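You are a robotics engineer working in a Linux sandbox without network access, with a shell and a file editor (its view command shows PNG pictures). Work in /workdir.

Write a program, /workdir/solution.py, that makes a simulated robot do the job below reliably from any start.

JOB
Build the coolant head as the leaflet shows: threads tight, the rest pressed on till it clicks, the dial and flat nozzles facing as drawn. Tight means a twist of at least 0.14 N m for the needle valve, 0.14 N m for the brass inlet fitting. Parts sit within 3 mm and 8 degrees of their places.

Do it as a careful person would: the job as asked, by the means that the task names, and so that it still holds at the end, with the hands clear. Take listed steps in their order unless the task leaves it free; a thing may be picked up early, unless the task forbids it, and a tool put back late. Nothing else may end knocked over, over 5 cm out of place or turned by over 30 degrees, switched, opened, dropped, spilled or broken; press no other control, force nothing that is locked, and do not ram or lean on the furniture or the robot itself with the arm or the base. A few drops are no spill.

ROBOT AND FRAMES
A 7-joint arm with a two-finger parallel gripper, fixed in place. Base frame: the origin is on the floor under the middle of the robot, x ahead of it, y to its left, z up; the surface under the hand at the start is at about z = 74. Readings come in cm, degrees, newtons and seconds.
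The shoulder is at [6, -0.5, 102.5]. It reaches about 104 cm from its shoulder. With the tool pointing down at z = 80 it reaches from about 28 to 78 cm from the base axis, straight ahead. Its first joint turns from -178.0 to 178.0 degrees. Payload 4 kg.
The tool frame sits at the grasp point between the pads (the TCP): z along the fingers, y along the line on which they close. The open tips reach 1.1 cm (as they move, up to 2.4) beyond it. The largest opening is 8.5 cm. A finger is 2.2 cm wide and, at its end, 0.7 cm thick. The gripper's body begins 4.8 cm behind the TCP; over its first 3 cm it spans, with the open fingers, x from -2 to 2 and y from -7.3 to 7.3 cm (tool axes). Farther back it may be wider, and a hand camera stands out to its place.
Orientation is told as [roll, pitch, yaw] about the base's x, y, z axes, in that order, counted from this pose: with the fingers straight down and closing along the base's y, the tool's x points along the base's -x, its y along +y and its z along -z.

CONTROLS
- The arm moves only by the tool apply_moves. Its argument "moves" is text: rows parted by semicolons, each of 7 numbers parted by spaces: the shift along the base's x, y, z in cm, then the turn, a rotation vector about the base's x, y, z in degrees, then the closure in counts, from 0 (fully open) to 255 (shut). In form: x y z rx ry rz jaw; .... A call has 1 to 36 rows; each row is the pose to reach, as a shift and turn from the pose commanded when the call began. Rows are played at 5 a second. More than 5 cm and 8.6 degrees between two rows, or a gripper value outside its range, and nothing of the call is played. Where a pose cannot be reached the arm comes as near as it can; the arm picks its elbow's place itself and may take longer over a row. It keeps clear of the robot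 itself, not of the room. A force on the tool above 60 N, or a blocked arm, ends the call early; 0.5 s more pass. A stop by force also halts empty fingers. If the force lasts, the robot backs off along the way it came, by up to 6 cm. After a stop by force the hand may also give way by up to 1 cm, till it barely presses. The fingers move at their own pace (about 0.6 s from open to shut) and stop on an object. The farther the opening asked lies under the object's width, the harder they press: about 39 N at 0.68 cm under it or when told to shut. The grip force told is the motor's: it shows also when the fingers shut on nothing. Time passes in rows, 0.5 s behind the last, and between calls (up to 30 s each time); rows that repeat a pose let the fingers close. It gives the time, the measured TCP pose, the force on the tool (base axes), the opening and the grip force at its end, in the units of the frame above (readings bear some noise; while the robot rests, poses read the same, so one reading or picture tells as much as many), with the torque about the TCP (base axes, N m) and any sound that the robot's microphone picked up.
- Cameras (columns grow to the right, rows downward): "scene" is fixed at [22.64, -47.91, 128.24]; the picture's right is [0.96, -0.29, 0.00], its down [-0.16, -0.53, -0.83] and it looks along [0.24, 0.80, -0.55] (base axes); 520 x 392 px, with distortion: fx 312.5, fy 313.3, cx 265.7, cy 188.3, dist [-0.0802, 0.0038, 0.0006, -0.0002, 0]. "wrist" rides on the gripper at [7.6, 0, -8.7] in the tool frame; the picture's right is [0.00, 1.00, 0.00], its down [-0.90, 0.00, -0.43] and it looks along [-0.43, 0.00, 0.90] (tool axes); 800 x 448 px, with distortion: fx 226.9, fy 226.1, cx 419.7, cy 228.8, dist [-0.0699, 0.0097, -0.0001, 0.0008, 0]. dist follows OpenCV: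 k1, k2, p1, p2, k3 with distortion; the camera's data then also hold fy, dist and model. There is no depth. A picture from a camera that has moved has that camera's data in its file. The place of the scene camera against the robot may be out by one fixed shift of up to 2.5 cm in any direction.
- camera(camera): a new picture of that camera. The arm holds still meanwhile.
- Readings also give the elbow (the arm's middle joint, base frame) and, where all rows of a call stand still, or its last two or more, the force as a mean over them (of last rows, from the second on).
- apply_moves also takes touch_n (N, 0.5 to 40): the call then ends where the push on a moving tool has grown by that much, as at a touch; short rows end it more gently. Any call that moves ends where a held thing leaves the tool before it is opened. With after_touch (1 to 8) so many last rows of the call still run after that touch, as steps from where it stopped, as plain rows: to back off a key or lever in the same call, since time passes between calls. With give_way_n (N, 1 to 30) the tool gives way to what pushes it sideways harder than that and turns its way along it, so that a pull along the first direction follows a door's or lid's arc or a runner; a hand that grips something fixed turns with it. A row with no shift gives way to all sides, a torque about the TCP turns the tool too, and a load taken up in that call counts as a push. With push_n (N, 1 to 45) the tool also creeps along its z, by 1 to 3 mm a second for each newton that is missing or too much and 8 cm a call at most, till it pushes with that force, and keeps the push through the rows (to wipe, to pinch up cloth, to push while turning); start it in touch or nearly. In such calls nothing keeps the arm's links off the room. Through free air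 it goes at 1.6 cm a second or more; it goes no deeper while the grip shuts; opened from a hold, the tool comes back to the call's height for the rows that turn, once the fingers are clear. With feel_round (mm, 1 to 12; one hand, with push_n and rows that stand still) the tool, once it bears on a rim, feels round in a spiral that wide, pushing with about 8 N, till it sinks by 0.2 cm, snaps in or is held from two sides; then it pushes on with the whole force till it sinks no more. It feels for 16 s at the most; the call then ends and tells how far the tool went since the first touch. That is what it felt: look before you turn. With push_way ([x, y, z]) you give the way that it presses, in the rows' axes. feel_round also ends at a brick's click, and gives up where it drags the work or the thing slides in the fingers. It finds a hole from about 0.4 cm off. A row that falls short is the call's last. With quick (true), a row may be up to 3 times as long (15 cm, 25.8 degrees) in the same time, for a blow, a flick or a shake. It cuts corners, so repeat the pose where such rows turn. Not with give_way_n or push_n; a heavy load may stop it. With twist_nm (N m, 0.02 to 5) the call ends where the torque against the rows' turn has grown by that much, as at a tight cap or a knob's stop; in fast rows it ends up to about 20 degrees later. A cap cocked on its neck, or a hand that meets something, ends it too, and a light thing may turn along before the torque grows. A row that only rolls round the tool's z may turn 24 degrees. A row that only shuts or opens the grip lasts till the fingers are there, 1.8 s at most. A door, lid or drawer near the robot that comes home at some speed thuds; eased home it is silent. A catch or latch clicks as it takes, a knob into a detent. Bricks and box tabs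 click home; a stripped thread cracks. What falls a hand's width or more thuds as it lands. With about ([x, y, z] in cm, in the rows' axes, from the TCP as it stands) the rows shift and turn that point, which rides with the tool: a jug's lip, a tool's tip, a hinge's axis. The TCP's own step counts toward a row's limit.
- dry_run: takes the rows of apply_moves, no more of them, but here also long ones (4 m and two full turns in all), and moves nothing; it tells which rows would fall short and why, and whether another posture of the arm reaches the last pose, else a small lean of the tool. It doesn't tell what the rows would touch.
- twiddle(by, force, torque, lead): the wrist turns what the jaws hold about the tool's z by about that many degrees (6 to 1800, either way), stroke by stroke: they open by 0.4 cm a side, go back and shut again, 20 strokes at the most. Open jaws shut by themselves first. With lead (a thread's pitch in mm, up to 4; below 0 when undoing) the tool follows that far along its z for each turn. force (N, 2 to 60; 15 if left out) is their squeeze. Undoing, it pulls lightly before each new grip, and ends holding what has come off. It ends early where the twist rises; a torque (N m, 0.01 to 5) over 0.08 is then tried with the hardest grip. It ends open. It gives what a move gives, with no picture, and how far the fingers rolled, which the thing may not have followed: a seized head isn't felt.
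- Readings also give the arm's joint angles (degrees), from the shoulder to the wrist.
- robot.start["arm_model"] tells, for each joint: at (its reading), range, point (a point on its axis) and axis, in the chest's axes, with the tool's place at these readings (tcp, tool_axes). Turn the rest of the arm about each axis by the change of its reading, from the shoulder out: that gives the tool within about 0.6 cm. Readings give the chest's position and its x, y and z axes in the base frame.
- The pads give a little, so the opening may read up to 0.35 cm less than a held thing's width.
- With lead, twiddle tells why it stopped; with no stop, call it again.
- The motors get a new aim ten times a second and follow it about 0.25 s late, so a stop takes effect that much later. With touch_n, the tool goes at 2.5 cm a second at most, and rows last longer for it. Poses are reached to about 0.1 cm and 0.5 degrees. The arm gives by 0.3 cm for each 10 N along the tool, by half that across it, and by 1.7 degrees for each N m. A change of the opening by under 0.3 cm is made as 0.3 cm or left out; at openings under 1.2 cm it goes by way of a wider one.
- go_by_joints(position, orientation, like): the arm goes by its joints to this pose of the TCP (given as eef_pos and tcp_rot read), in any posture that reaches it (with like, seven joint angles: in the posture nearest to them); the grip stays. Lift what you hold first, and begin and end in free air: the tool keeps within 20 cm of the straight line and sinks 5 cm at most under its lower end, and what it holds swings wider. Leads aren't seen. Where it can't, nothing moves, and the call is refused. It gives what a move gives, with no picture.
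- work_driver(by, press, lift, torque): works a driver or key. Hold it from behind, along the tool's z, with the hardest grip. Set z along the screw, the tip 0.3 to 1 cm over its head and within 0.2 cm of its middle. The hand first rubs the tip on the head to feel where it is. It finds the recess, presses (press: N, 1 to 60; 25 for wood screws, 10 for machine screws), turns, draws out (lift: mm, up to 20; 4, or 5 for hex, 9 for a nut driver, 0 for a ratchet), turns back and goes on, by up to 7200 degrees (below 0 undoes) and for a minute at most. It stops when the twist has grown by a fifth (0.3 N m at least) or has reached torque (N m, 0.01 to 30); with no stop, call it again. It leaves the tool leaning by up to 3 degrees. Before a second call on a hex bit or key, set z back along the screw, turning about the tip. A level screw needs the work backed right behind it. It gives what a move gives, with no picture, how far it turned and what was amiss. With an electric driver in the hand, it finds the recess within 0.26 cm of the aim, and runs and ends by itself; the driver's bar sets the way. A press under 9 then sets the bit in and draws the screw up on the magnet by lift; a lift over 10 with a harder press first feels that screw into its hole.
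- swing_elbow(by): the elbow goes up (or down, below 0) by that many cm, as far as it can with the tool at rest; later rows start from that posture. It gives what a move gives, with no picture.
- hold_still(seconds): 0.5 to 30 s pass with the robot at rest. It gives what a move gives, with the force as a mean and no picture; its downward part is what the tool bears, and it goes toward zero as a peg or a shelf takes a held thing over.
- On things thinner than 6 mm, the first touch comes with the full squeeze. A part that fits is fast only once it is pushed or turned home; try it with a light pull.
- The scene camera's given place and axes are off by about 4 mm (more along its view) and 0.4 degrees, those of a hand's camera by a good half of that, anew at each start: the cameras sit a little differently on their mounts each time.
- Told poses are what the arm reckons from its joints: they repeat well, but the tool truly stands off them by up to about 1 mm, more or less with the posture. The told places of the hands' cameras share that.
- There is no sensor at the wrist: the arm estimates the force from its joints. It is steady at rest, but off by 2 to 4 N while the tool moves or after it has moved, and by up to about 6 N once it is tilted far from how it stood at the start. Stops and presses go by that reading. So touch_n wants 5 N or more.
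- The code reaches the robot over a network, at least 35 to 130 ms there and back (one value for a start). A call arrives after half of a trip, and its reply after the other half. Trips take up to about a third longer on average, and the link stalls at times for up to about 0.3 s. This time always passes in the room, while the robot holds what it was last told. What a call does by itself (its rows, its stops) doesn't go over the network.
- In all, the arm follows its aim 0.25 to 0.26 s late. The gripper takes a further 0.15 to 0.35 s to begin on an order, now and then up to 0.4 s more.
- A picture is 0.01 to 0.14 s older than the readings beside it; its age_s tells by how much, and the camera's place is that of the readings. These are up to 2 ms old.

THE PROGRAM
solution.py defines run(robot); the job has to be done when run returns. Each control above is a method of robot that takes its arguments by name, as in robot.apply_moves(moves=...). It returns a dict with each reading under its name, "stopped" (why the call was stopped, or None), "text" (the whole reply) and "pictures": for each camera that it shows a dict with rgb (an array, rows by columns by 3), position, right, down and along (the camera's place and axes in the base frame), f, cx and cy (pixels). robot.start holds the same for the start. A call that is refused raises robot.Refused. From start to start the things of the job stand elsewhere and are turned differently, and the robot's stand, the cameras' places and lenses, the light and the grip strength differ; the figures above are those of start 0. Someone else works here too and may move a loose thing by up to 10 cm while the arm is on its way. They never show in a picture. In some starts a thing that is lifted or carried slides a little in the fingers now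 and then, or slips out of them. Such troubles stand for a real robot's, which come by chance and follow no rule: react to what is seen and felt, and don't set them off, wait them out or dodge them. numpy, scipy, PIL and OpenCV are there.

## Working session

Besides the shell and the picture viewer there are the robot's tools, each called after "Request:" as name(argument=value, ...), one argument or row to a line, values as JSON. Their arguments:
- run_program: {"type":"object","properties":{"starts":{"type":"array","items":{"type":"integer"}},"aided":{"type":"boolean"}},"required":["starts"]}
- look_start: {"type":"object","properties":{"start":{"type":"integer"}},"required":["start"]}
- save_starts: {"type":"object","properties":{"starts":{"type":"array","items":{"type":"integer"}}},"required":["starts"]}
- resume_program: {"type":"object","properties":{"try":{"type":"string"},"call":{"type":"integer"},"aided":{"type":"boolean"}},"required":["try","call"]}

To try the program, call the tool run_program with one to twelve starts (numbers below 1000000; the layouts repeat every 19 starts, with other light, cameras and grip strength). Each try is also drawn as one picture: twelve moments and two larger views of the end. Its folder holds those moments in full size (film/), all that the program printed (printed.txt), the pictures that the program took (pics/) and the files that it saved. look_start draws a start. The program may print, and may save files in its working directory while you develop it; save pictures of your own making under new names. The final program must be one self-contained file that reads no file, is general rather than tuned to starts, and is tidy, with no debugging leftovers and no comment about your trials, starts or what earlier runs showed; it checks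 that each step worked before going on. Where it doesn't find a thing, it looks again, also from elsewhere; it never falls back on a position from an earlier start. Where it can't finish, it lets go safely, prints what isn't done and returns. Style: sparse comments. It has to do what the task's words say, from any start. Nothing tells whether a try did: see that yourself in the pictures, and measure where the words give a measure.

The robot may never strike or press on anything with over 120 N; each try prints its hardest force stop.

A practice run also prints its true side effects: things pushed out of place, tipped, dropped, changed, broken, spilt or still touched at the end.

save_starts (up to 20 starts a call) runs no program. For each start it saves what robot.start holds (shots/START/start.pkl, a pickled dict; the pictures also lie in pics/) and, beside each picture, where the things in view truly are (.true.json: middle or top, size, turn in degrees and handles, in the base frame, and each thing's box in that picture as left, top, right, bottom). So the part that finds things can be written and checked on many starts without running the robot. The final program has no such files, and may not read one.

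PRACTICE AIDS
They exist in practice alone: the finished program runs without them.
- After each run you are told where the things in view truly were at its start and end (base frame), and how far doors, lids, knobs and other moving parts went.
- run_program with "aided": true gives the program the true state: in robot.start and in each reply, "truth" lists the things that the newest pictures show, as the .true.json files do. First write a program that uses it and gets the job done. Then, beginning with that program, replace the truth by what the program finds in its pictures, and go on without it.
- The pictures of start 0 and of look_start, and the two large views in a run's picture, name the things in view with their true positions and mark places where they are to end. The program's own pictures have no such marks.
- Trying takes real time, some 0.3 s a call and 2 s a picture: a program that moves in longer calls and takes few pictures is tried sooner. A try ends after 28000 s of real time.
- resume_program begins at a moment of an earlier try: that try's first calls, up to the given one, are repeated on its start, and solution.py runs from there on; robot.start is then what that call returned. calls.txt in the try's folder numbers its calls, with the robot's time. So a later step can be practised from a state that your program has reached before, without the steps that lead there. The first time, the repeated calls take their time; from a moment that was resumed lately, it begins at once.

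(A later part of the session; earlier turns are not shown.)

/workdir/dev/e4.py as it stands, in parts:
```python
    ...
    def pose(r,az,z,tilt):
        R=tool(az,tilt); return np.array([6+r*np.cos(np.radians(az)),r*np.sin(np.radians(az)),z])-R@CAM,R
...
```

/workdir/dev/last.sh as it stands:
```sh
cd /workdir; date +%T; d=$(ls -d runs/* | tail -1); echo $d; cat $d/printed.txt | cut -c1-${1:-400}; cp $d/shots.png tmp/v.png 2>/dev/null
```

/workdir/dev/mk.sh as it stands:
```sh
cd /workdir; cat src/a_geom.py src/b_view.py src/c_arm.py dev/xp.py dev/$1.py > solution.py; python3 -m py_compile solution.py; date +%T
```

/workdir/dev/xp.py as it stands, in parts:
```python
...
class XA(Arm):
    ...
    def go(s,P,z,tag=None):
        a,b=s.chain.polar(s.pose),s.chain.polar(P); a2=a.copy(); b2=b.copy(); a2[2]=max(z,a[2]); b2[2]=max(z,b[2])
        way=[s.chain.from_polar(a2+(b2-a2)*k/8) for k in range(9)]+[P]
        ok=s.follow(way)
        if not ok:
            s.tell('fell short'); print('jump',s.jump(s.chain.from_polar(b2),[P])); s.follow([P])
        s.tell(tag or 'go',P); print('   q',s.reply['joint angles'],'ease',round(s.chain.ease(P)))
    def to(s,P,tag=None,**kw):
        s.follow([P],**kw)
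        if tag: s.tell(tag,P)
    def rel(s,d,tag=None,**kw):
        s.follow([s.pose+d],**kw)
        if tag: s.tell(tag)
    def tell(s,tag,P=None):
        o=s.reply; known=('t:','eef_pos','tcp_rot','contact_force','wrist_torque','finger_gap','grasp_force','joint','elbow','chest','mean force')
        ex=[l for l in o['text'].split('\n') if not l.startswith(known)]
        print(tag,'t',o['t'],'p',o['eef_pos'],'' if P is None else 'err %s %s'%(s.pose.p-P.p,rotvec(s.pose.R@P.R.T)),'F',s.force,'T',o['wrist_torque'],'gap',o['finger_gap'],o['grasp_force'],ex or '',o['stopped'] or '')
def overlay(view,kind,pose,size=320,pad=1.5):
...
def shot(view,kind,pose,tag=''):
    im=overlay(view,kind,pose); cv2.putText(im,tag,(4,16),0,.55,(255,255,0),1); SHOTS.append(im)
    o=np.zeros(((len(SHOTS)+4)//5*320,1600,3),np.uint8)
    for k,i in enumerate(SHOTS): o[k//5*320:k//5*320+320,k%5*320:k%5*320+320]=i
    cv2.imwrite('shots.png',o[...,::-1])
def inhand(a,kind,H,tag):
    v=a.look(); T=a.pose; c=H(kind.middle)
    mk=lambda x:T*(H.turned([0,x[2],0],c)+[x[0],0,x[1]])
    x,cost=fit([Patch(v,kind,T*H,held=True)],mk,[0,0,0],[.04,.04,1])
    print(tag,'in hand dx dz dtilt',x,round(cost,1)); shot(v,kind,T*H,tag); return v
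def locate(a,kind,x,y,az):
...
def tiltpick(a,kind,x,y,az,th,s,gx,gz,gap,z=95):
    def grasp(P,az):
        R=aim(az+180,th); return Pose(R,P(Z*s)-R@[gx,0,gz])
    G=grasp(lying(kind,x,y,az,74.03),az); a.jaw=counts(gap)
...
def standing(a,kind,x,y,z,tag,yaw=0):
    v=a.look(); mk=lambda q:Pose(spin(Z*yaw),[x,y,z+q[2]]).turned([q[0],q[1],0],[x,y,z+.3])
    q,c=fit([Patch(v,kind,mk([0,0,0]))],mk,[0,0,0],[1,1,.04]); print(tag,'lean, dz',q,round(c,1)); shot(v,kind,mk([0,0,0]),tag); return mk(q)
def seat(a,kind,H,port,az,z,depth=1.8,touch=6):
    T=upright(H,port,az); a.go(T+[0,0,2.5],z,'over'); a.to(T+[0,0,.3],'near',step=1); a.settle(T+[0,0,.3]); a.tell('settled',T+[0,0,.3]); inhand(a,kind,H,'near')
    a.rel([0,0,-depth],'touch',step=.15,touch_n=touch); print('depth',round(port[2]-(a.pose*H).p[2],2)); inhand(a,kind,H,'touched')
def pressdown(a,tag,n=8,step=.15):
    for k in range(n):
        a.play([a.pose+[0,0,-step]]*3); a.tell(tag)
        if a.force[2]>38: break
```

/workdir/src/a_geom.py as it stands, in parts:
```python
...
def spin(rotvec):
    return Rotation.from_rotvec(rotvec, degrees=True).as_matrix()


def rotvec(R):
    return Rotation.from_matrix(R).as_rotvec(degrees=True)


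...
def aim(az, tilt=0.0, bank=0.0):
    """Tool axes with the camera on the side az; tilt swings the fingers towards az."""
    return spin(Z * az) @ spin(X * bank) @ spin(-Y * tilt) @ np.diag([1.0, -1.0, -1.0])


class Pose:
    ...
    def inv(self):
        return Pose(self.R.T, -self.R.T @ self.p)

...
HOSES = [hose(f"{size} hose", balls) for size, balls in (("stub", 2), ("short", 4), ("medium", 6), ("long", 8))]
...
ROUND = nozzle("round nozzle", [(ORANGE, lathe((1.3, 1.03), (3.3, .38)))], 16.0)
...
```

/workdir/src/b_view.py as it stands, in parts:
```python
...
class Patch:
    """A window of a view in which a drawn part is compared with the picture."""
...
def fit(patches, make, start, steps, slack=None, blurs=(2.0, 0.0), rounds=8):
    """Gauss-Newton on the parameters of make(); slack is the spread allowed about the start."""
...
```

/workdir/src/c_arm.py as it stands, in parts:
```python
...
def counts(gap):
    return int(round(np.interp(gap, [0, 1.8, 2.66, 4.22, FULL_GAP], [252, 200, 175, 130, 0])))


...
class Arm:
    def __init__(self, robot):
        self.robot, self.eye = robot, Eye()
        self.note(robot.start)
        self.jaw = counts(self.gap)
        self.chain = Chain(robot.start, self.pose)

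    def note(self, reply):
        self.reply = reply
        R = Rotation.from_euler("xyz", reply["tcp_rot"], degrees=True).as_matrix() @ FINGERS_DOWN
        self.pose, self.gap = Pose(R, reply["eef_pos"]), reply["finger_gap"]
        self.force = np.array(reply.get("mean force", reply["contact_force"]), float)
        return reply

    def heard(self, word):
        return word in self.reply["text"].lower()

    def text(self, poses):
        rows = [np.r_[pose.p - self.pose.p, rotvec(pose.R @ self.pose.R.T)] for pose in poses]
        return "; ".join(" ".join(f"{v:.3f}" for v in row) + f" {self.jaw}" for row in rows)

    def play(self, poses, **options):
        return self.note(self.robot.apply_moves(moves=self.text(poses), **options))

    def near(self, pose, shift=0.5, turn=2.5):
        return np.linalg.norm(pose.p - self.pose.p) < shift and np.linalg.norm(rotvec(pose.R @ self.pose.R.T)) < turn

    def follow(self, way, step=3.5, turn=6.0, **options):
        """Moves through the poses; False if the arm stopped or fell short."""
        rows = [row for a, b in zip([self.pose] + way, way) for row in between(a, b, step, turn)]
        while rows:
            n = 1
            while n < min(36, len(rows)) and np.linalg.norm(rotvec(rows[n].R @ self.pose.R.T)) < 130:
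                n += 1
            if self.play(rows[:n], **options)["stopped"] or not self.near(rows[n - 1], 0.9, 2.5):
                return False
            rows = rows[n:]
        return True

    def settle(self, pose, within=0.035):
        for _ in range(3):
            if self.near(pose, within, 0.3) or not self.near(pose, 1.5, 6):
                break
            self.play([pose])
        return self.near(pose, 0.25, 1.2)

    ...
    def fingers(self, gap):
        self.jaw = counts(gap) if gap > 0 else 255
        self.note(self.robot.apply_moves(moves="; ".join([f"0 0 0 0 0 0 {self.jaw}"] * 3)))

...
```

Request:
run_program(
  starts=[0],
)

```text
start 0: the program ran to its end; ended at 148 s after 87 calls; force stops 0; side effects: none; picture: runs/010_start0/film.png
truly, at the start (base frame, cm): needle valve middle [46.4, 34.4, 75.1], turned -153.0 degrees; needle valve middle [49.1, 22.6, 75.1], turned -143.0 degrees; needle valve middle [67.4, 28.3, 75.1], turned -86.0 degrees; needle valve middle [67.1, 20.2, 75.1], turned 118.0 degrees; brass inlet fitting middle [69.7, 36.9, 75.2], turned -151.0 degrees; black stopper middle [65.8, 13.6, 75.0], turned 24.0 degrees; pressure gauge middle [43.0, 16.0, 75.1], turned 87.0 degrees; stub coolant hose middle [53.4, -13.3, 75.0], turned -111.0 degrees; short coolant hose middle [68.3, -1.6, 79.6], turned -90.0 degrees; medium coolant hose middle [68.4, -16.0, 81.1], turned -90.0 degrees; long coolant hose middle [68.4, -6.4, 82.5], turned -90.0 degrees; needle nozzle middle [62.0, -25.1, 74.7], turned 77.0 degrees; round nozzle middle [45.1, 1.6, 74.9], turned -97.0 degrees; flat nozzle middle [42.3, -8.6, 74.8], turned -61.0 degrees; fan nozzle middle [68.9, -23.3, 74.8], turned -7.0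 degrees; hose block middle [68.4, -6.4, 75.2], turned -90.0 degrees
truly, at the end (base frame, cm): needle valve middle [46.4, 34.4, 75.1], turned -153.0 degrees; needle valve middle [49.1, 22.6, 75.1], turned -143.0 degrees; needle valve middle [67.1, 20.2, 75.1], turned 118.0 degrees; brass inlet fitting middle [69.7, 36.9, 75.2], turned -151.0 degrees; black stopper middle [54.8, 5.9, 79.0], turned -142.0 degrees; pressure gauge middle [58.8, 6.5, 79.4], turned -90.0 degrees; stub coolant hose middle [53.4, -13.3, 75.0], turned -111.0 degrees; short coolant hose middle [68.3, -1.6, 79.6], turned -90.0 degrees; medium coolant hose middle [68.4, -16.0, 81.1], turned -90.0 degrees; long coolant hose middle [68.4, -6.4, 82.5], turned -90.0 degrees; needle nozzle middle [62.0, -25.1, 74.7], turned 77.0 degrees; round nozzle middle [45.1, 1.6, 74.9], turned -97.0 degrees; flat nozzle middle [42.3, -8.6, 74.8], turned -61.0 degrees; fan nozzle middle [68.9, -23.3, 74.8], turned -7.0 degrees; hose block middle [68.4, -6.4, 75.2], turned -90.0 degrees; leaflet middle [87.5, 27.1, 87.3], turned -91.0 degrees
 [ 0.01 -0.02  0.01] [0.06 0.15 0.51] F [ 0.2  2.  -0.5] T [-0.07, 0.39, -0.55] gap 4.22 39.2  
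near in hand dx dz dtilt [ 1.22 -2.83 -9.87] 184.9
touch t 110.0 p [57.78, 5.9, 82.16]  F [0.3 0.4 0.2] T [0.13, 0.02, -0.07] gap 4.22 38.6 ["stopped in row 15: the force on the tool changed by as much as was asked; the commanded pose now lies on the row's line, as far along as the tool got"] stopped in row 15: the force on the tool changed by as much as was asked; the commanded pose now lies on the row's line, as far along as the tool got
depth 1.29
touched in hand dx dz dtilt [  0.91  -2.63 -31.18] 193.9
open t 111.9 p [57.78, 5.91, 82.16]  F [ 0.5   0.34 -0.28] T [0.12, 0.01, -0.08] gap 5.55 0.1  
released lean, dz [ 19.04 -37.22   3.21] 216.9
above t 120.1 p [58.85, 6.49, 88.58] err [ 0.02 -0.02  0.08] [ 0.19 -0.12 -0.1 ] F [ 0.4 -0.3  0.9] T [0.21, 0.06, 0.18] gap 4.48 0.1  
   q [22.0, 39.7, 26.3, 83.0, -18.9, 61.5, -52.0] ease 58
above lean, dz [13.35  7.5   6.61] 29.8
around t 122.2 p [58.81, 6.53, 82.64] err [-0.02  0.02 -0.06] [ 0.19 -0.12 -0.1 ] F [-0.5  0.4  1.2] T [0.12, -0.05, 0.1] gap 4.48 0.2  
grip t 126.5 p [58.88, 6.52, 82.8]  F [-0.52  1.36 -0.02] T [-0.08, -0.01, 0.09] gap 2.2 38.2  
turned t 131.6 p [58.78, 6.6, 82.8] err [-0.05  0.09  0.1 ] [0.  0.1 0. ] F [-2.6  1.9  6.1] T [0.26, 0.08, -0.01] gap 2.2 38.6  
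turned lean, dz [-23.22  -1.5    3.18] 8.2
press t 133.1 p [58.77, 6.59, 82.8]  F [-3.07  2.72  8.96] T [0.34, 0.16, 0.0] gap 2.2 39.2  
press t 134.3 p [58.78, 6.59, 82.79]  F [-4.06  2.57 12.32] T [0.33, 0.2, -0.01] gap 2.2 39.3  
press t 135.6 p [58.78, 6.6, 82.79]  F [-5.18  2.38 15.73] T [0.32, 0.22, -0.01] gap 2.2 39.0  
press t 136.8 p [58.78, 6.6, 82.78]  F [-6.5   2.22 19.24] T [0.25, 0.27, -0.01] gap 2.2 39.3  
press t 138.0 p [58.78, 6.59, 82.67]  F [-7.53  2.03 22.33] T [0.4, 0.3, 0.0] gap 2.2 39.0 ['heard: snap'] 
press t 139.2 p [58.78, 6.59, 82.67]  F [-8.1   1.53 25.22] T [0.39, 0.32, 0.01] gap 2.2 38.9  
press t 140.4 p [58.78, 6.59, 82.67]  F [-9.26  1.33 28.65] T [0.39, 0.34, 0.01] gap 2.2 38.5  
press t 141.7 p [58.78, 6.6, 82.67]  F [-10.41   1.19  32.14] T [0.37, 0.39, 0.01] gap 2.2 38.3  
press t 142.9 p [58.78, 6.6, 82.66]  F [-11.61   1.1   35.52] T [0.33, 0.43, -0.02] gap 2.2 38.7  
press t 144.1 p [58.78, 6.6, 82.64]  F [-12.67   1.09  38.45] T [0.27, 0.4, -0.05] gap 2.2 38.8  
up t 147.8 p [58.8, 6.39, 84.58]  F [ 0.4  0.1 -0.2] T [0.21, 0.1, 0.1] gap 3.99 0.1  
pressed lean, dz [-22.46  -1.81   4.84] 35.6
```

```bash
sh /workdir/dev/last.sh 260
```

```text
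16:48:18
runs/010_start0
hover t 10.8 p [64.18, 12.72, 79.84] err [-0.1  -0.    0.07] [0.06 0.04 0.27] F [ 0.9  0.1 -0.3] T [0.45, 0.06, -0.04] gap 3.57 0.0  
   q [-24.5, 54.6, -39.7, 116.3, -11.4, -22.2, 52.1] ease 25
located stopper [  65.92   13.56 -153.17] 5.6
tip height -0.20743686707646702
down t 13.3 p [64.43, 12.79, 76.65] err [0.08 0.02 0.38] [0.35 0.4  0.16] F [ 0.8 -1.9  6. ] T [0.41, 0.3, 0.14] gap 3.57 0.2  
settled t 16.2 p [64.44, 12.77, 76.67] err [0.09 0.   0.4 ] [0.25 0.13 0.05] F [ 0.5 -1.5 23.9] T [0.92, 1.11, -0.16] gap 3.61 1.6  
shut t 18.0 p [63.99, 13.54, 76.74]  F [-4.36  2.43 25.83] T [0.99, 0.88, -0.17] gap 2.01 38.9  
shut in hand dx dz dtilt [ -0.13   0.41 -44.39] 29.1
lift t 19.6 p [64.1, 12.78, 80.14]  F [-0.1 -1.  -1.2] T [0.18, -0.07, -0.08] gap 2.01 38.9  
over t 28.2 p [53.61, 4.85, 83.31] err [0.1  0.11 0.03] [ 0.05 -0.09 -0.03] F [ 0.6 -0.6  0.3] T [0.19, 0.15, 0.01] gap 2.01 38.8  
   q [-61.8, 70.3, -74.8, 129.0, -60.5, -28.3, -48.5] ease 11
near t 29.5 p [53.47, 4.66, 81.05] err [-0.04 -0.08 -0.03] [-0.02 -0.02 -0.03] F [ 0.8  1.7 -0.9] T [0.01, 0.15, -0.23] gap 2.01 39.3  
settled t 32.0 p [53.52, 4.8, 81.05] err [ 0.01  0.06 -0.03] [ 0.05 -0.09 -0.03] F [ 0.4  0.5 -1. ] T [0.2, 0.15, -0.09] gap 2.01 39.1  
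near in hand dx dz dtilt [  1.26  -1.63 -57.64] 35.9
touch t 34.0 p [53.52, 4.74, 80.6]  F [ 0.1 -0.1  1. ] T [0.09, 0.23, -0.04] gap 2.01 38.8 ["stopped in row 6: the force on the tool changed by as much as was asked; the commanded pose now lies on the row's line, as far along as the tool got"] stopped in row 6
depth 0.17
touched in hand dx dz dtilt [  1.37  -1.51 -50.85] 32.3
open t 35.8 p [53.53, 4.75, 80.6]  F [ 0.19 -0.03  0.29] T [0.1, 0.22, -0.04] gap 3.23 0.0  
released lean, dz [ 4.38 19.17  1.06] 33.0
above t 45.9 p [54.23, 6.51, 85.02] err [-0.01  0.    0.02] [ 0.03 -0.09  0.1 ] F [0.2 1.4 1.6] T [-0.23, 0.05, 0.09] gap 0.0 27.8  
   q [-30.8, 68.5, -85.0, 93.1, -111.3, -84.1, 139.8] ease 47
above lean, dz [11.35 10.92  0.41] 7.4
touch t 48.7 p [54.21, 6.52, 82.9]  F [0.6 0.3 2.4] T [-0.06, 0.13, 0.16] gap 0.0 27.4 ["stopped in row 10: the force on the tool changed by as much as was asked; the commanded pose now lies on the row's line, as far along as the tool got"] stopped in row 10: 
press t 49.9 p [54.22, 6.53, 82.9]  F [-0.08  0.18  6.03] T [-0.09, 0.14, 0.17] gap 0.0 27.8  
press t 51.1 p [54.22, 6.54, 82.89]  F [-0.99 -0.04  9.68] T [-0.1, 0.16, 0.16] gap 0.0 28.3  
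press t 52.3 p [54.23, 6.57, 82.89]  F [-1.92 -0.18 13.54] T [-0.12, 0.2, 0.16] gap 0.0 28.5  
press t 53.6 p [54.22, 6.54, 82.88]  F [-2.36  0.14 17.08] T [-0.13, 0.16, 0.15] gap 0.0 29.0  
press t 54.9 p [54.26, 6.59, 82.87]  F [-3.48 -0.68 20.71] T [-0.1, 0.23, 0.19] gap 0.0 28.8  
press t 56.1 p [54.26, 6.58, 82.87]  F [-4.12 -0.58 24.28] T [-0.07, 0.19, 0.19] gap 0.0 28.5  
press t 57.3 p [54.27, 6.59, 82.86]  F [-4.95 -0.53 28.08] T [-0.11, 0.24, 0.18] gap 0.0 28.8  
press t 58.6 p [54.28, 6.62, 82.86]  F [-5.75 -0.62 31.61] T [-0.12, 0.22, 0.18] gap 0.0 28.7  
press t 59.8 p [54.25, 6.69, 82.86]  F [-6.63 -0.64 35.42] T [-0.13, 0.29, 0.17] gap 0.0 29.2  
press t 61.0 p [54.25, 6.68, 82.86]  F [-7.05 -0.37 38.84] T [-0.14, 0.24, 0.18] gap 0.0 28.7  
up t 62.3 p [54.27, 6.47, 83.88]  F [ 0.1 -0.2 -0.3] T [0.09, -0.06, 0.0] gap 0.0 27.7  
pressed lean, dz [11.99  8.94  0.68] 7.5
fell short t 65.7 p [51.87, 9.52, 91.98]  F [ 0.6 -0.4  0.1] T [0.07, 0.04, 0.19] gap 5.97 0.1 ['out of reach, approached as far as the arm can: row 13 (row 13: joint 6, 7 at its end (1 is at the shoulder); short by 0.4 cm and 7.0 degrees)'] 
jump True
hover t 79.6 p [45.38, 15.89, 79.65] err [ 0.01 -0.01 -0.11] [-0.28  0.02 -0.02] F [0.8 2.3 2. ] T [-0.14, -0.21, 0.52] gap 5.97 0.0  
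   q [0.2, 68.7, -31.0, 62.2, 9.6, 95.7, 149.3] ease 9
located pressure gauge [43.14 16.04 -3.45] 29.2
tip height -0.21350288425445285
down t 82.0 p [45.46, 15.88, 76.27] err [ 0.03 -0.02  0.01] [ 0.27 -0.22  0.37] F [1.5 2.3 2. ] T [-0.37, -0.01, 0.68] gap 5.97 0.1  
settled t 84.5 p [45.5, 16.0, 76.29] err [0.07 0.1  0.03] [ 0.27 -0.22  0.37] F [2.2 2.2 0.8] T [-0.15, 0.22, 0.51] gap 5.97 0.1  
shut t 86.1 p [45.54, 15.98, 76.42]  F [2.43 2.42 3.35] T [-0.16, 0.21, 0.43] gap 4.22 38.6  
shut in hand dx dz dtilt [-0.24  0.46 10.67] 92.8
lift t 87.8 p [45.43, 15.96, 81.33]  F [ 2.2  2.1 -0.5] T [-0.15, 0.12, 0.33] gap 4.22 38.7  
over t 102.2 p [57.63, 5.82, 85.96] err [-0.04 -0.11  0.01] [ 0.06  0.15 -0.09] F [-0.1  1.  -0.9] T [0.05, 0.2, -0.3] gap 4.22 38.7  
   q [3.8, 33.9, 17.4, 128.8, -118.5, 40.9, -29.7] ease 7
near t 103.4 p [57.74, 5.96, 83.76] err [0.07 0.03 0.01] [ 0.06  0.15 -0.09] F [ 0.6  2.1 -1.5] T [0.17, 0.01, -0.36] gap 4.22 39.4  
settled t 105.9 p [57.68, 5.91, 83.76] err [ 0.01 -0.02  0.01] [0.06 0.15 0.51] F [ 0.2  2.  -0.5] T [-0.07, 0.39, -0.55] gap 4.22 39.2  
near in hand dx dz dtilt [ 1.22 -2.83 -9.87] 184.9
touch t 110.0 p [57.78, 5.9, 82.16]  F [0.3 0.4 0.2] T [0.13, 0.02, -0.07] gap 4.22 38.6 ["stopped in row 15: the force on the tool changed by as much as was asked; the commanded pose now lies on the row's line, as far along as the tool got"] stopped in row 15
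depth 1.29
touched in hand dx dz dtilt [  0.91  -2.63 -31.18] 193.9
open t 111.9 p [57.78, 5.91, 82.16]  F [ 0.5   0.34 -0.28] T [0.12, 0.01, -0.08] gap 5.55 0.1  
released lean, dz [ 19.04 -37.22   3.21] 216.9
above t 120.1 p [58.85, 6.49, 88.58] err [ 0.02 -0.02  0.08] [ 0.19 -0.12 -0.1 ] F [ 0.4 -0.3  0.9] T [0.21, 0.06, 0.18] gap 4.48 0.1  
   q [22.0, 39.7, 26.3, 83.0, -18.9, 61.5, -52.0] ease 58
above lean, dz [13.35  7.5   6.61] 29.8
around t 122.2 p [58.81, 6.53, 82.64] err [-0.02  0.02 -0.06] [ 0.19 -0.12 -0.1 ] F [-0.5  0.4  1.2] T [0.12, -0.05, 0.1] gap 4.48 0.2  
grip t 126.5 p [58.88, 6.52, 82.8]  F [-0.52  1.36 -0.02] T [-0.08, -0.01, 0.09] gap 2.2 38.2  
turned t 131.6 p [58.78, 6.6, 82.8] err [-0.05  0.09  0.1 ] [0.  0.1 0. ] F [-2.6  1.9  6.1] T [0.26, 0.08, -0.01] gap 2.2 38.6  
turned lean, dz [-23.22  -1.5    3.18] 8.2
press t 133.1 p [58.77, 6.59, 82.8]  F [-3.07  2.72  8.96] T [0.34, 0.16, 0.0] gap 2.2 39.2  
press t 134.3 p [58.78, 6.59, 82.79]  F [-4.06  2.57 12.32] T [0.33, 0.2, -0.01] gap 2.2 39.3  
press t 135.6 p [58.78, 6.6, 82.79]  F [-5.18  2.38 15.73] T [0.32, 0.22, -0.01] gap 2.2 39.0  
press t 136.8 p [58.78, 6.6, 82.78]  F [-6.5   2.22 19.24] T [0.25, 0.27, -0.01] gap 2.2 39.3  
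press t 138.0 p [58.78, 6.59, 82.67]  F [-7.53  2.03 22.33] T [0.4, 0.3, 0.0] gap 2.2 39.0 ['heard: snap'] 
press t 139.2 p [58.78, 6.59, 82.67]  F [-8.1   1.53 25.22] T [0.39, 0.32, 0.01] gap 2.2 38.9  
press t 140.4 p [58.78, 6.59, 82.67]  F [-9.26  1.33 28.65] T [0.39, 0.34, 0.01] gap 2.2 38.5  
press t 141.7 p [58.78, 6.6, 82.67]  F [-10.41   1.19  32.14] T [0.37, 0.39, 0.01] gap 2.2 38.3  
press t 142.9 p [58.78, 6.6, 82.66]  F [-11.61   1.1   35.52] T [0.33, 0.43, -0.02] gap 2.2 38.7  
press t 144.1 p [58.78, 6.6, 82.64]  F [-12.67   1.09  38.45] T [0.27, 0.4, -0.05] gap 2.2 38.8  
up t 147.8 p [58.8, 6.39, 84.58]  F [ 0.4  0.1 -0.2] T [0.21, 0.1, 0.1] gap 3.99 0.1  
pressed lean, dz [-22.46  -1.81   4.84] 35.6
```

View /workdir/tmp/v.png

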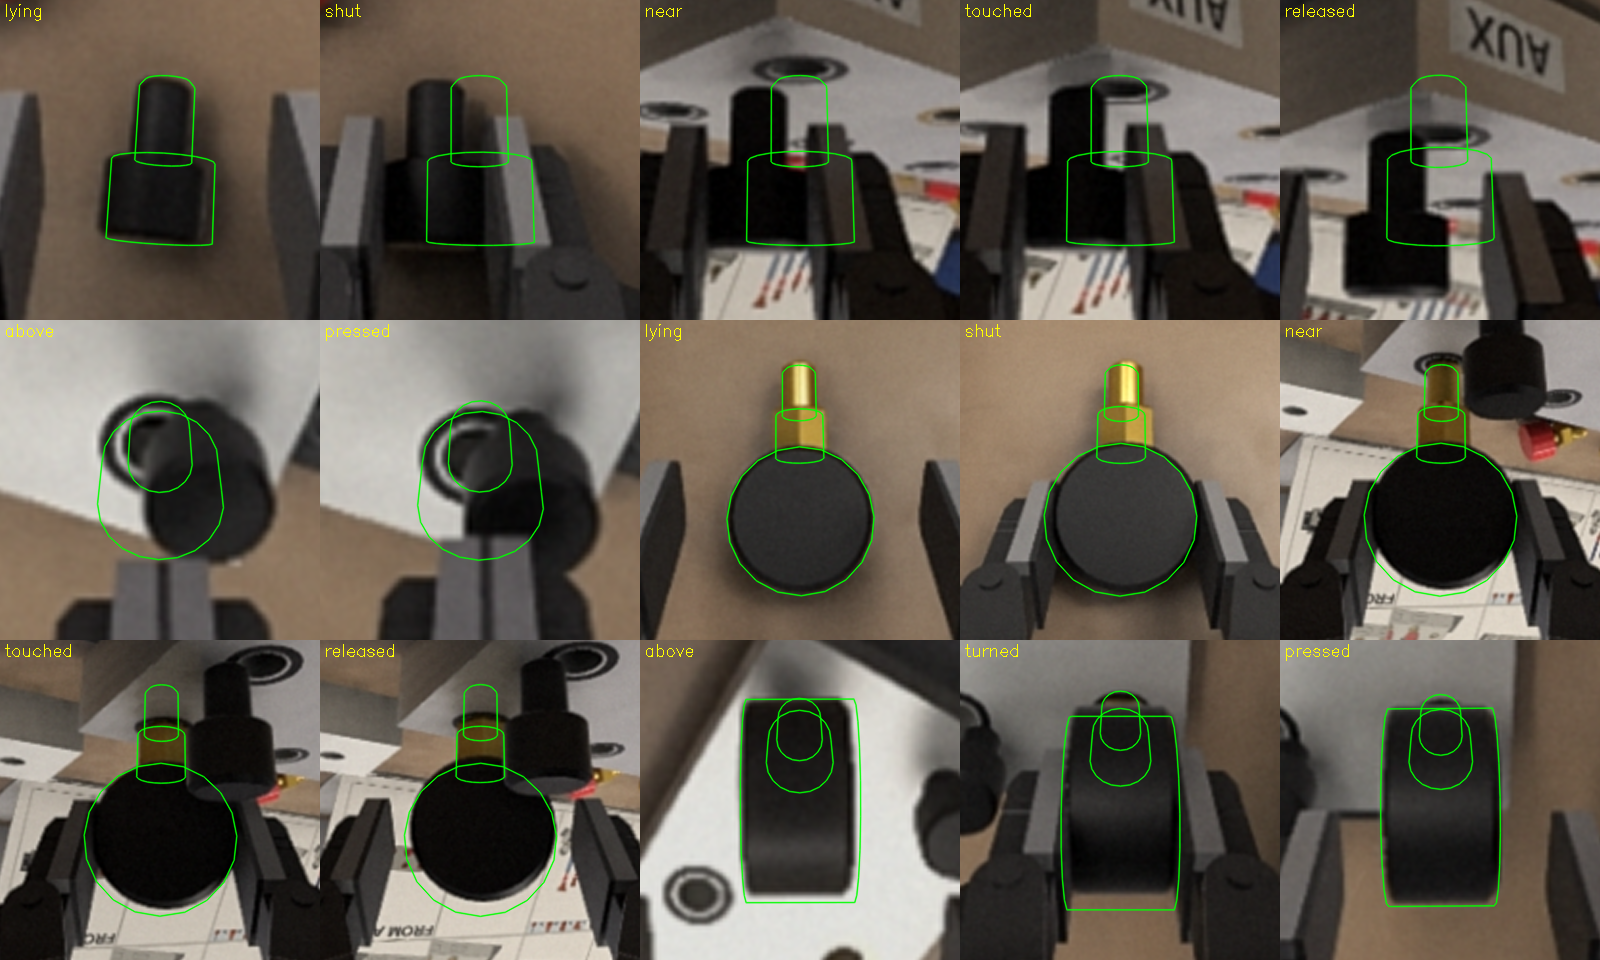

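```bash
cd /workdir && python3 - <<'E'
s=open('src/c_arm.py').read()
s=s.replace('''        self.jaw = counts(self.gap)
''','''        self.jaw, self.goal = counts(self.gap), self.pose
''')
s=s.replace('''np.r_[pose.p - self.pose.p, rotvec(pose.R @ self.pose.R.T)] for pose in poses]''','''np.r_[pose.p - self.goal.p, rotvec(pose.R @ self.goal.R.T)] for pose in poses]''')
s=s.replace('''        return self.note(self.robot.apply_moves(moves=self.text(poses), **options))
''','''        reply = self.note(self.robot.apply_moves(moves=self.text(poses), **options))
        self.goal = self.pose if reply["stopped"] or self.heard("out of reach") or "push_n" in options else poses[-1]
        return reply
''')
s=s.replace('''zip([self.pose] + way, way)''','''zip([self.goal] + way, way)''')
s=s.replace('''            self.play([pose])
''','''            self.play([Pose(pose.R @ self.pose.R.T @ self.goal.R, self.goal.p + pose.p - self.pose.p)])
            print('    settle',self.pose.p-pose.p,rotvec(self.pose.R@pose.R.T),'goal',self.goal.p-pose.p)
''')
s=s.replace('''            return False
        return self.near(pose)
''','''            return False
        self.goal = pose if self.near(pose) else self.pose
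        return self.near(pose)
''')
open('src/c_arm.py','w').write(s)
s=open('dev/xp.py').read()
s=s.replace("s.follow([s.pose+d],**kw)","s.follow([s.goal+d],**kw)")
s=s.replace("a.play([a.pose+[0,0,-step]]*3)","a.play([a.goal+[0,0,-step]]*3)")
s=s.replace("ex or '',o['stopped'] or '')","[e[:150] for e in ex] or '')")
s=s.replace("print(tag,'t',o['t'],'p',o['eef_pos'],","print(tag,'t',o['t'],'p',o['eef_pos'],'m-g',s.pose.p-s.goal.p,")
s=s.replace("R=aim(az+180,th); return Pose(R,P(Z*s)-R@[gx,0,gz])","R=aim(az+180,th); G=Pose(R,P(Z*s)-R@[gx,0,gz]); return G+Z*max(0,74.3-G([-1.1,0,2.4])[2])")
s=s.replace("; print(tag,'in hand","; 0 and print(tag,'in hand")
s=s.replace('''    x,cost=fit([Patch(v,kind,T*H,held=True)],mk,[0,0,0],[.04,.04,1])
    print(tag,'in hand dx dz dtilt',x,round(cost,1)); shot''','''    shot''')
s=s.replace('''    q,c=fit([Patch(v,kind,mk([0,0,0]))],mk,[0,0,0],[1,1,.04]); print(tag,'lean, dz',q,round(c,1)); shot(v,kind,mk([0,0,0]),tag); return mk(q)''','''    shot(v,kind,mk([0,0,0]),tag)''')
open('dev/xp.py','w').write(s)
E
cat > dev/e7.py <<'E'
def run(robot):
    a=XA(robot); STUB,SHORT=HOSES[:2]
    H=tiltpick(a,STUB,53.52,-13.1,-111,45,2.9,-.6,2.0,3.6,z=97)
    port=np.array([58.83,28.11,77.5])
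    seat(a,STUB,H,port,-70,94,depth=2.4)
    a.fingers(3.2); a.tell('open'); standing(a,STUB,*port[:2],76.1,'released')
    a.rel(-a.pose.R[:,2]*5,step=1)
    a.jaw=255; R=aim(20); a.go(Pose(R,port+[0,0,9.5]),90,'above'); standing(a,STUB,*port[:2],76.1,'above')
    a.rel([0,0,-4],'touch',step=.3,touch_n=5)
    a.play([a.goal]*15,push_n=30); a.tell('push')
    a.rel([0,0,3],'up',step=1); standing(a,STUB,*port[:2],75.9,'pressed')
    H=tiltpick(a,ROUND,45.16,1.73,-97,50,.65,-.55,1.9,3.6,z=94)
    top=port+[0,0,5.2]
    seat(a,ROUND,H,top,-110,94,depth=1.6)
    a.fingers(3.2); a.tell('open'); standing(a,ROUND,*top[:2],top[2]-.8,'released')
    a.rel(-a.pose.R[:,2]*5,step=1)
    a.jaw=counts(3.4); a.go(Pose(R,top+[0,0,6.5]),92,'above'); standing(a,ROUND,*top[:2],top[2]-.8,'above')
    G=Pose(R,top+[0,0,1.5]); a.to(G,'around',step=1); a.settle(G); a.fingers(0); a.tell('grip')
    pressdown(a,'press',9,.2)
    a.fingers(3.4); a.rel([0,0,5],'up',step=1); standing(a,ROUND,*top[:2],top[2]-.9,'pressed')
    R=aim(0); G=Pose(R,[68.3,-1.6,83.0]); a.go(G+[0,0,6],97,'above'); standing(a,SHORT,68.3,-1.6,74.8,'short')
    a.to(G,'around',step=1); a.settle(G); a.fingers(0); a.tell('grip'); H=a.pose.inv()*Pose(np.eye(3),[68.3,-1.6,74.8]); inhand(a,SHORT,H,'grip')
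    a.rel([0,0,5],'lift',step=1); inhand(a,SHORT,H,'lifted')
    port=np.array([58.83,22.71,77.5]); T=Pose(spin(Z*-20),port)*H.inv()
    a.go(T+[0,0,2],92,'over'); a.to(T+[0.25,0.1,.2],'near',step=1); inhand(a,SHORT,H,'near')
    a.play([a.goal]*10,push_n=28,feel_round=5); a.tell('feel'); print(a.reply['text']); inhand(a,SHORT,H,'felt')
    a.fingers(3.4); a.rel([0,0,5],'up',step=1)
E
sh dev/mk.sh e7
```

```text
16:49:41
```

Request:
run_program(
  starts=[0],
)

```text
start 0: the program ran to its end; ended at 151 s after 87 calls; force stops 0; side effects: none; picture: runs/011_start0/film.png
truly, at the start (base frame, cm): needle valve middle [46.4, 34.4, 75.1], turned -153.0 degrees; needle valve middle [49.1, 22.6, 75.1], turned -143.0 degrees; needle valve middle [67.4, 28.3, 75.1], turned -86.0 degrees; needle valve middle [67.1, 20.2, 75.1], turned 118.0 degrees; brass inlet fitting middle [69.7, 36.9, 75.2], turned -151.0 degrees; black stopper middle [65.8, 13.6, 75.0], turned 24.0 degrees; pressure gauge middle [43.0, 16.0, 75.1], turned 87.0 degrees; stub coolant hose middle [53.4, -13.3, 75.0], turned -111.0 degrees; short coolant hose middle [68.3, -1.6, 79.6], turned -90.0 degrees; medium coolant hose middle [68.4, -16.0, 81.1], turned -90.0 degrees; long coolant hose middle [68.4, -6.4, 82.5], turned -90.0 degrees; needle nozzle middle [62.0, -25.1, 74.7], turned 77.0 degrees; round nozzle middle [45.1, 1.6, 74.9], turned -97.0 degrees; flat nozzle middle [42.3, -8.6, 74.8], turned -61.0 degrees; fan nozzle middle [68.9, -23.3, 74.8], turned -7.0 degrees; hose block middle [68.4, -6.4, 75.2], turned -90.0 degrees
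truly, at the end (base frame, cm): needle valve middle [46.4, 34.4, 75.1], turned -153.0 degrees; needle valve middle [49.1, 22.6, 75.1], turned -143.0 degrees; needle valve middle [67.4, 28.3, 75.1], turned -86.0 degrees; needle valve middle [67.1, 20.2, 75.1], turned 118.0 degrees; brass inlet fitting middle [69.7, 36.9, 75.2], turned -151.0 degrees; black stopper middle [65.8, 13.6, 75.0], turned 24.0 degrees; pressure gauge middle [43.0, 16.0, 75.1], turned 87.0 degrees; stub coolant hose middle [47.0, -18.0, 75.0], turned 39.0 degrees; short coolant hose middle [68.3, -1.6, 79.6], turned -90.0 degrees; medium coolant hose middle [68.4, -16.0, 81.1], turned -90.0 degrees; long coolant hose middle [68.4, -6.4, 82.5], turned -91.0 degrees; needle nozzle middle [62.0, -25.1, 74.7], turned 77.0 degrees; round nozzle middle [59.4, 32.4, 78.3], turned 72.0 degrees; flat nozzle middle [42.3, -8.6, 74.8], turned -61.0 degrees; fan nozzle middle [68.9, -23.3, 74.8], turned -7.0 degrees; leaflet middle [87.5, 27.1, 87.3], turned -91.0 degrees
1.25] T [0.11, 0.03, 0.19] gap 0.0 31.7 
press t 112.5 p [58.8, 28.13, 83.01] m-g [-0.    0.05  0.01]  F [-0.45  0.47  0.81] T [0.21, -0.05, 0.25] gap 0.0 31.6 
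press t 113.7 p [58.79, 28.13, 82.79] m-g [-0.01  0.05 -0.01]  F [-0.84  0.49  1.15] T [0.14, -0.09, 0.34] gap 0.0 31.7 
press t 114.9 p [58.79, 28.15, 82.64] m-g [-0.01  0.07  0.04]  F [0.09 0.06 0.74] T [0.12, 0.12, 0.23] gap 0.0 31.1 
press t 116.2 p [58.79, 28.14, 82.43] m-g [-0.01  0.06  0.03]  F [0.14 0.26 0.87] T [0.19, 0.07, 0.18] gap 0.0 31.4 
up t 119.4 p [58.82, 28.1, 87.44] m-g [0.02 0.02 0.04]  F [-0.2  0.3  0. ] T [0.1, 0.13, -0.2] gap 3.38 0.1 
above t 124.6 p [68.29, -1.53, 88.98] m-g [-0.01  0.07 -0.02] err [-0.01  0.07 -0.02] [0.1 0.  0.2] F [0.3 1.3 0.6] T [0.01, 0.03, 0.18] gap 3.38 0.0 
   q [-0.4, 50.2, 2.7, 57.4, -2.3, 72.5, 3.1] ease 45
around t 127.2 p [69.66, -2.11, 87.53] m-g [0. 0. 0.] err [ 1.36 -0.51  4.53] [-5.29 -3.11  0.06] F [ 0.2 -0.7  0. ] T [0.25, 0.17, 0.06] gap 3.38 0.1 ['stops so far: 1', 'stopped in row 6: the arm was blocked (hand on something outside); the commanded pose is now the measured one']
grip t 128.8 p [69.7, -1.75, 87.66] m-g [0.04 0.36 0.13]  F [1.04 0.25 0.21] T [0.11, 0.19, 0.0] gap 0.0 31.7 ['stops so far: 1']
lift t 130.7 p [69.7, -1.76, 92.65] m-g [0.04 0.35 0.12]  F [-0.2  0.4  0. ] T [0.07, -0.04, 0.07] gap 0.0 31.0 ['stops so far: 1']
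over t 133.5 p [60.08, 22.45, 92.49] m-g [-0.01  0.36  0.13] err [-0.01  0.36  0.13] [ 0.97 -0.56  0.27] F [ 0.1  0.6 -0.2] T [0.01, -0.04, 0.14] gap 0.0 31.3 ['stops so far: 1']
   q [29.6, 42.6, 9.5, 66.3, -1.9, 70.8, -41.5] ease 45
near t 134.6 p [60.38, 22.59, 90.7] m-g [0.04 0.4  0.14] err [0.04 0.4  0.14] [ 1.   -0.46  0.27] F [-0.4  0.4  1.4] T [-0.03, -0.14, 0.17] gap 0.0 31.2 ['stops so far: 1']
feel t 147.5 p [60.68, 21.99, 82.75] m-g [0. 0. 0.]  F [0.32 0.54 1.58] T [0.14, -0.12, 0.2] gap 0.0 31.3 ['stops so far: 1']
t: 147.5
eef_pos: [60.68, 21.99, 82.75]
tcp_rot: [3.0, 3.5, 160.6]
contact_force: [0.1, 0.7, 1.9]
mean force: [0.32, 0.54, 1.58]
wrist_torque: [0.14, -0.12, 0.2]
finger_gap: 0.0
grasp_force: 31.3
joint angles: [28.8, 49.1, 9.0, 72.6, -2.5, 58.1, -41.1]
elbow: [34.2, 14.89, 129.9]
joints allow a turn about the tool's z of: [160.0, -250.0]
chest position: [0.0, -0.01, 102.49]
chest axes: [[1.0, 0.0, 0.0], [0.0, 1.0, 0.0], [0.0, 0.0, 1.0]]
stops so far: 1
up t 150.9 p [60.69, 21.98, 87.77] m-g [ 0.01 -0.01  0.02]  F [ 1.3  0.  -0.4] T [0.08, 0.29, 0.01] gap 3.38 0.0 ['stops so far: 1']
```

```bash
sh /workdir/dev/last.sh 300 | head -75
```

```text
16:52:05
runs/011_start0
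hover t 12.4 p [53.37, -13.53, 80.27] m-g [ 0.03  0.03 -0.1 ] err [ 0.03  0.03 -0.1 ] [ 0.  -0.   0.2] F [ 1.1  0.6 -0.3] T [-0.08, 0.4, -0.01] gap 3.57 0.0 
   q [-53.3, 55.9, -21.2, 90.2, -30.8, 55.6, 130.0] ease 51
located stub hose [  53.6   -12.92 -111.39] 186.9
tip height 0.39360389693210607
down t 14.9 p [53.48, -13.35, 76.85] m-g [ 0.06  0.02 -0.02] err [ 0.06  0.02 -0.02] [-0.09  0.04  0.09] F [0.3 1.8 1.1] T [-0.21, 0.22, -0.08] gap 3.57 0.0 
    settle [-0.05  0.05 -0.02] [-0.09  0.04 -0.01] goal [-0.06 -0.02  0.02]
    settle [ 0.03 -0.12  0.11] [ 0.37 -0.15  0.09] goal [-0.01 -0.07  0.04]
    settle [-0.06  0.06 -0.05] [-0.19  0.07  0.09] goal [-0.04  0.05 -0.07]
settled t 17.4 p [53.36, -13.31, 76.82] m-g [-0.03  0.02  0.03] err [-0.06  0.06 -0.05] [-0.19  0.07  0.09] F [0.1 1.3 0.6] T [-0.07, 0.14, -0.14] gap 3.57 0.0 
shut t 19.3 p [53.35, -13.3, 76.81] m-g [-0.04  0.03  0.02]  F [0.04 1.32 0.76] T [-0.09, 0.14, -0.15] gap 0.0 30.8 
lift t 20.9 p [53.36, -13.28, 81.81] m-g [-0.03  0.05  0.02]  F [ 0.   1.6 -1.5] T [0.2, 0.05, -0.28] gap 0.0 31.2 
over t 29.9 p [59.53, 26.46, 83.89] m-g [ 0.   -0.01  0.04] err [ 0.   -0.01  0.04] [ 0.14 -0.08  0.2 ] F [0.9 2.7 0.7] T [-0.34, 0.14, 0.16] gap 0.0 31.4 
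   q [7.7, 58.8, 5.0, 67.6, -49.4, 76.3, -51.8] ease 47
near t 31.2 p [59.53, 26.5, 81.59] m-g [ 0.    0.03 -0.06] err [ 0.    0.03 -0.06] [ 0.04 -0.11  0.2 ] F [1.  2.9 1.1] T [-0.29, 0.11, 0.08] gap 0.0 31.9 
    settle [-0.01  0.01  0.08] [ 0.07 -0.18  0.13] goal [-0.   -0.03  0.06]
    settle [-0.02 -0.07 -0.01] [ 0.2   0.32 -0.45] goal [ 0.01 -0.04 -0.02]
    settle [ 0.01  0.02 -0.01] [-0.43  0.01  0.08] goal [ 0.03  0.03 -0.01]
settled t 33.7 p [59.54, 26.49, 81.64] m-g [-0.01 -0.01  0.  ] err [ 0.01  0.02 -0.01] [-0.43  0.01  0.08] F [ 0.7  2.4 -0.5] T [-0.08, 0.23, -0.06] gap 0.0 31.2 
touch t 37.5 p [59.56, 26.51, 79.94] m-g [0. 0. 0.]  F [0.8 2.4 1.9] T [-0.23, 0.05, 0.16] gap 0.0 31.5 ["stopped in row 16: the force on the tool changed by as much as was asked; the commanded pose now lies on the row's line, as far along as the tool got"]
depth 1.42
open t 39.5 p [59.56, 26.51, 79.93] m-g [ 0.    0.   -0.01]  F [0.86 2.55 1.27] T [-0.3, 0.1, 0.24] gap 3.19 0.1 
above t 47.5 p [58.84, 28.13, 86.95] m-g [ 0.01  0.02 -0.05] err [ 0.01  0.02 -0.05] [-0.07  0.19  0.  ] F [ 0.7 -0.5  1.1] T [-0.1, 0.13, 0.25] gap 0.0 31.3 
   q [30.4, 47.9, 5.3, 66.1, -4.3, 66.4, -5.1] ease 51
touch t 51.1 p [58.84, 28.13, 82.98] m-g [ 0.01  0.02 -0.02]  F [ 0.6 -0.5  1. ] T [0.2, 0.1, 0.16] gap 0.0 31.2 
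push t 54.7 p [58.82, 28.11, 79.78] m-g [0. 0. 0.]  F [-5.7  -2.6  17.85] T [-0.27, 0.33, 0.07] gap 0.0 31.7 
up t 56.0 p [58.8, 28.1, 80.92] m-g [-0.02 -0.01 -1.86]  F [-0.3  0.  -0.8] T [0.05, 0.11, 0.05] gap 0.0 31.3 
fell short t 61.6 p [45.1, 1.68, 78.43] m-g [-0.04  0.09 -1.91]  F [ 1.   2.2 -0.9] T [0.04, 0.14, 0.07] gap 3.61 0.2 
jump True
hover t 64.8 p [45.14, 1.56, 80.32] m-g [-0.   -0.03 -0.02] err [-0.   -0.03 -0.02] [ 0.21  0.1  -0.05] F [0.  2.6 0. ] T [-0.17, 0.02, -0.09] gap 3.61 0.1 
   q [-52.8, 55.5, -32.0, 110.3, -29.3, 43.9, 137.0] ease 31
located round nozzle [ 45.21   1.63 -96.85] 1.0
tip height 0.4565455795388118
down t 67.3 p [45.16, 1.45, 76.84] m-g [-0.03 -0.04 -0.  ] err [-0.03 -0.04 -0.  ] [ 0.02  0.13 -0.3 ] F [0.6 2.1 0.2] T [-0.07, 0.24, 0.01] gap 3.61 0.0 
    settle [-0.    0.04 -0.02] [0.02 0.13 0.2 ] goal [0.03 0.04 0.  ]
    settle [ 0.06  0.04 -0.  ] [-0.14 -0.31  0.16] goal [ 0.03 -0.    0.02]
    settle [-0.06 -0.05 -0.02] [0.02 0.13 0.1 ] goal [-0.03 -0.04  0.03]
settled t 69.8 p [45.13, 1.44, 76.82] m-g [-0.03 -0.01 -0.05] err [-0.06 -0.05 -0.02] [0.02 0.13 0.1 ] F [ 1.1  2.2 -0.8] T [-0.05, 0.35, 0.02] gap 3.61 0.1 
shut t 71.4 p [45.13, 1.44, 76.82] m-g [-0.03 -0.01 -0.05]  F [ 1.08  2.13 -0.66] T [-0.05, 0.35, 0.02] gap 2.09 38.5 
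lift t 73.0 p [45.14, 1.42, 81.89] m-g [-0.02 -0.03  0.02]  F [ 0.2  2.7 -1.2] T [0.08, 0.17, -0.42] gap 2.09 39.0 
over t 82.2 p [58.22, 26.32, 86.42] m-g [-0.03 -0.01 -0.1 ] err [-0.03 -0.01 -0.1 ] [0.11 0.02 0.16] F [ 1.1  1.9 -0.7] T [-0.08, 0.2, -0.07] gap 2.09 38.7 
   q [-7.6, 46.8, -15.2, 108.6, -89.1, 40.2, -31.0] ease 20
near t 83.4 p [58.28, 26.29, 84.34] m-g [ 0.03 -0.04  0.02] err [ 0.03 -0.04  0.02] [-0.09  0.04  0.18] F [ 0.2  3.4 -0.6] T [-0.01, 0.11, -0.36] gap 2.09 38.7 
    settle [-0.01  0.09  0.01] [-0.11 -0.02 -0.31] goal [-0.03  0.04 -0.02]
    settle [-0.02 -0.03 -0.06] [ 0.38 -0.13  0.08] goal [-0.03 -0.06 -0.04]
    settle [ 0.01 -0.05 -0.02] [-0.13 -0.07  0.11] goal [-0.01 -0.03  0.02]
settled t 86.0 p [58.26, 26.28, 84.3] m-g [ 0.03 -0.01 -0.04] err [ 0.01 -0.05 -0.02] [-0.13 -0.07  0.11] F [ 0.3  2.6 -0.6] T [0.0, 0.31, -0.34] gap 2.09 39.0 
touch t 89.0 p [58.25, 26.25, 82.66] m-g [ 0.02 -0.04 -0.08]  F [ 1.4  2.5 -0.5] T [0.04, 0.29, -0.03] gap 2.09 39.1 
depth 1.36
open t 90.6 p [58.25, 26.24, 82.69] m-g [ 0.02 -0.05 -0.05]  F [ 1.4   2.42 -0.38] T [0.03, 0.29, -0.03] gap 3.15 0.0 
above t 99.1 p [58.81, 28.19, 89.2] m-g [-0.02  0.08  0.  ] err [-0.02  0.08  0.  ] [-0.16  0.15 -0.1 ] F [0.  0.3 0.8] T [-0.12, -0.13, 0.2] gap 3.5 0.0 
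   q [27.4, 46.7, -1.4, 64.2, 1.2, 69.3, -8.8] ease 48
around t 100.9 p [58.8, 28.12, 84.17] m-g [-0.03  0.01 -0.03] err [-0.03  0.01 -0.03] [-0.16  0.15 -0.2 ] F [-0.3 -0.2  1.4] T [0.22, -0.11, 0.11] gap 3.5 0.0 
    settle [ 0.04 -0.03  0.02] [0.32 0.01 0.3 ] goal [ 0.03 -0.01  0.03]
    settle [0.02 0.05 0.01] [-0.13  0.06 -0.2 ] goal [-0.01  0.02  0.01]
    settle [ 0.01 -0.05  0.02] [-0.16  0.15 -0.2 ] goal [-0.03 -0.03  0.  ]
grip t 105.0 p [58.8, 28.1, 84.17] m-g [-0.    0.02 -0.03]  F [-0.69 -0.03  0.07] T [0.19, -0.14, 0.03] gap 0.0 31.5 
press t 106.2 p [58.78, 28.08, 83.95] m-g [-0.02  0.   -0.05]  F [-0.54  0.68  1.12] T [-0.07, 0.09, -0.02] gap 0.0 30.9 
press t 107.6 p [58.79, 28.12, 83.78] m-g [-0.01  0.04 -0.02]  F [-0.66  1.01  0.99] T [-0.02, -0.1, 0.0] gap 0.0 31.4 
press t 108.8 p [58.82, 28.12, 83.58] m-g [ 0.02  0.04 -0.02]  F [-0.47  1.03  1.01] T [0.09, -0.01, 0.05] gap 0.0 31.2 
press t 110.0 p [58.79, 28.11, 83.39] m-g [-0.01  0.03 -0.01]  F [-0.31  1.39  1.24] T [0.05, -0.02, 0.1] gap 0.0 31.4 
press t 111.2 p [58.79, 28.13, 83.18] m-g [-0.01  0.05 -0.02]  F [-0.22  1.07  1.25] T [0.11, 0.03, 0.19] gap 0.0 31.7 
press t 112.5 p [58.8, 28.13, 83.01] m-g [-0.    0.05  0.01]  F [-0.45  0.47  0.81] T [0.21, -0.05, 0.25] gap 0.0 31.6 
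press t 113.7 p [58.79, 28.13, 82.79] m-g [-0.01  0.05 -0.01]  F [-0.84  0.49  1.15] T [0.14, -0.09, 0.34] gap 0.0 31.7 
press t 114.9 p [58.79, 28.15, 82.64] m-g [-0.01  0.07  0.04]  F [0.09 0.06 0.74] T [0.12, 0.12, 0.23] gap 0.0 31.1 
press t 116.2 p [58.79, 28.14, 82.43] m-g [-0.01  0.06  0.03]  F [0.14 0.26 0.87] T [0.19, 0.07, 0.18] gap 0.0 31.4 
up t 119.4 p [58.82, 28.1, 87.44] m-g [0.02 0.02 0.04]  F [-0.2  0.3  0. ] T [0.1, 0.13, -0.2] gap 3.38 0.1 
above t 124.6 p [68.29, -1.53, 88.98] m-g [-0.01  0.07 -0.02] err [-0.01  0.07 -0.02] [0.1 0.  0.2] F [0.3 1.3 0.6] T [0.01, 0.03, 0.18] gap 3.38 0.0 
   q [-0.4, 50.2, 2.7, 57.4, -2.3, 72.5, 3.1] ease 45
around t 127.2 p [69.66, -2.11, 87.53] m-g [0. 0. 0.] err [ 1.36 -0.51  4.53] [-5.29 -3.11  0.06] F [ 0.2 -0.7  0. ] T [0.25, 0.17, 0.06] gap 3.38 0.1 ['stops so far: 1', 'stopped in row 6: the arm was blocked (hand on something outside); the commanded pose is now the measured one']
grip t 128.8 p [69.7, -1.75, 87.66] m-g [0.04 0.36 0.13]  F [1.04 0.25 0.21] T [0.11, 0.19, 0.0] gap 0.0 31.7 ['stops so far: 1']
lift t 130.7 p [69.7, -1.76, 92.65] m-g [0.04 0.35 0.12]  F [-0.2  0.4  0. ] T [0.07, -0.04, 0.07] gap 0.0 31.0 ['stops so far: 1']
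over t 133.5 p [60.08, 22.45, 92.49] m-g [-0.01  0.36  0.13] err [-0.01  0.36  0.13] [ 0.97 -0.56  0.27] F [ 0.1  0.6 -0.2] T [0.01, -0.04, 0.14] gap 0.0 31.3 ['stops so far: 1']
   q [29.6, 42.6, 9.5, 66.3, -1.9, 70.8, -41.5] ease 45
```

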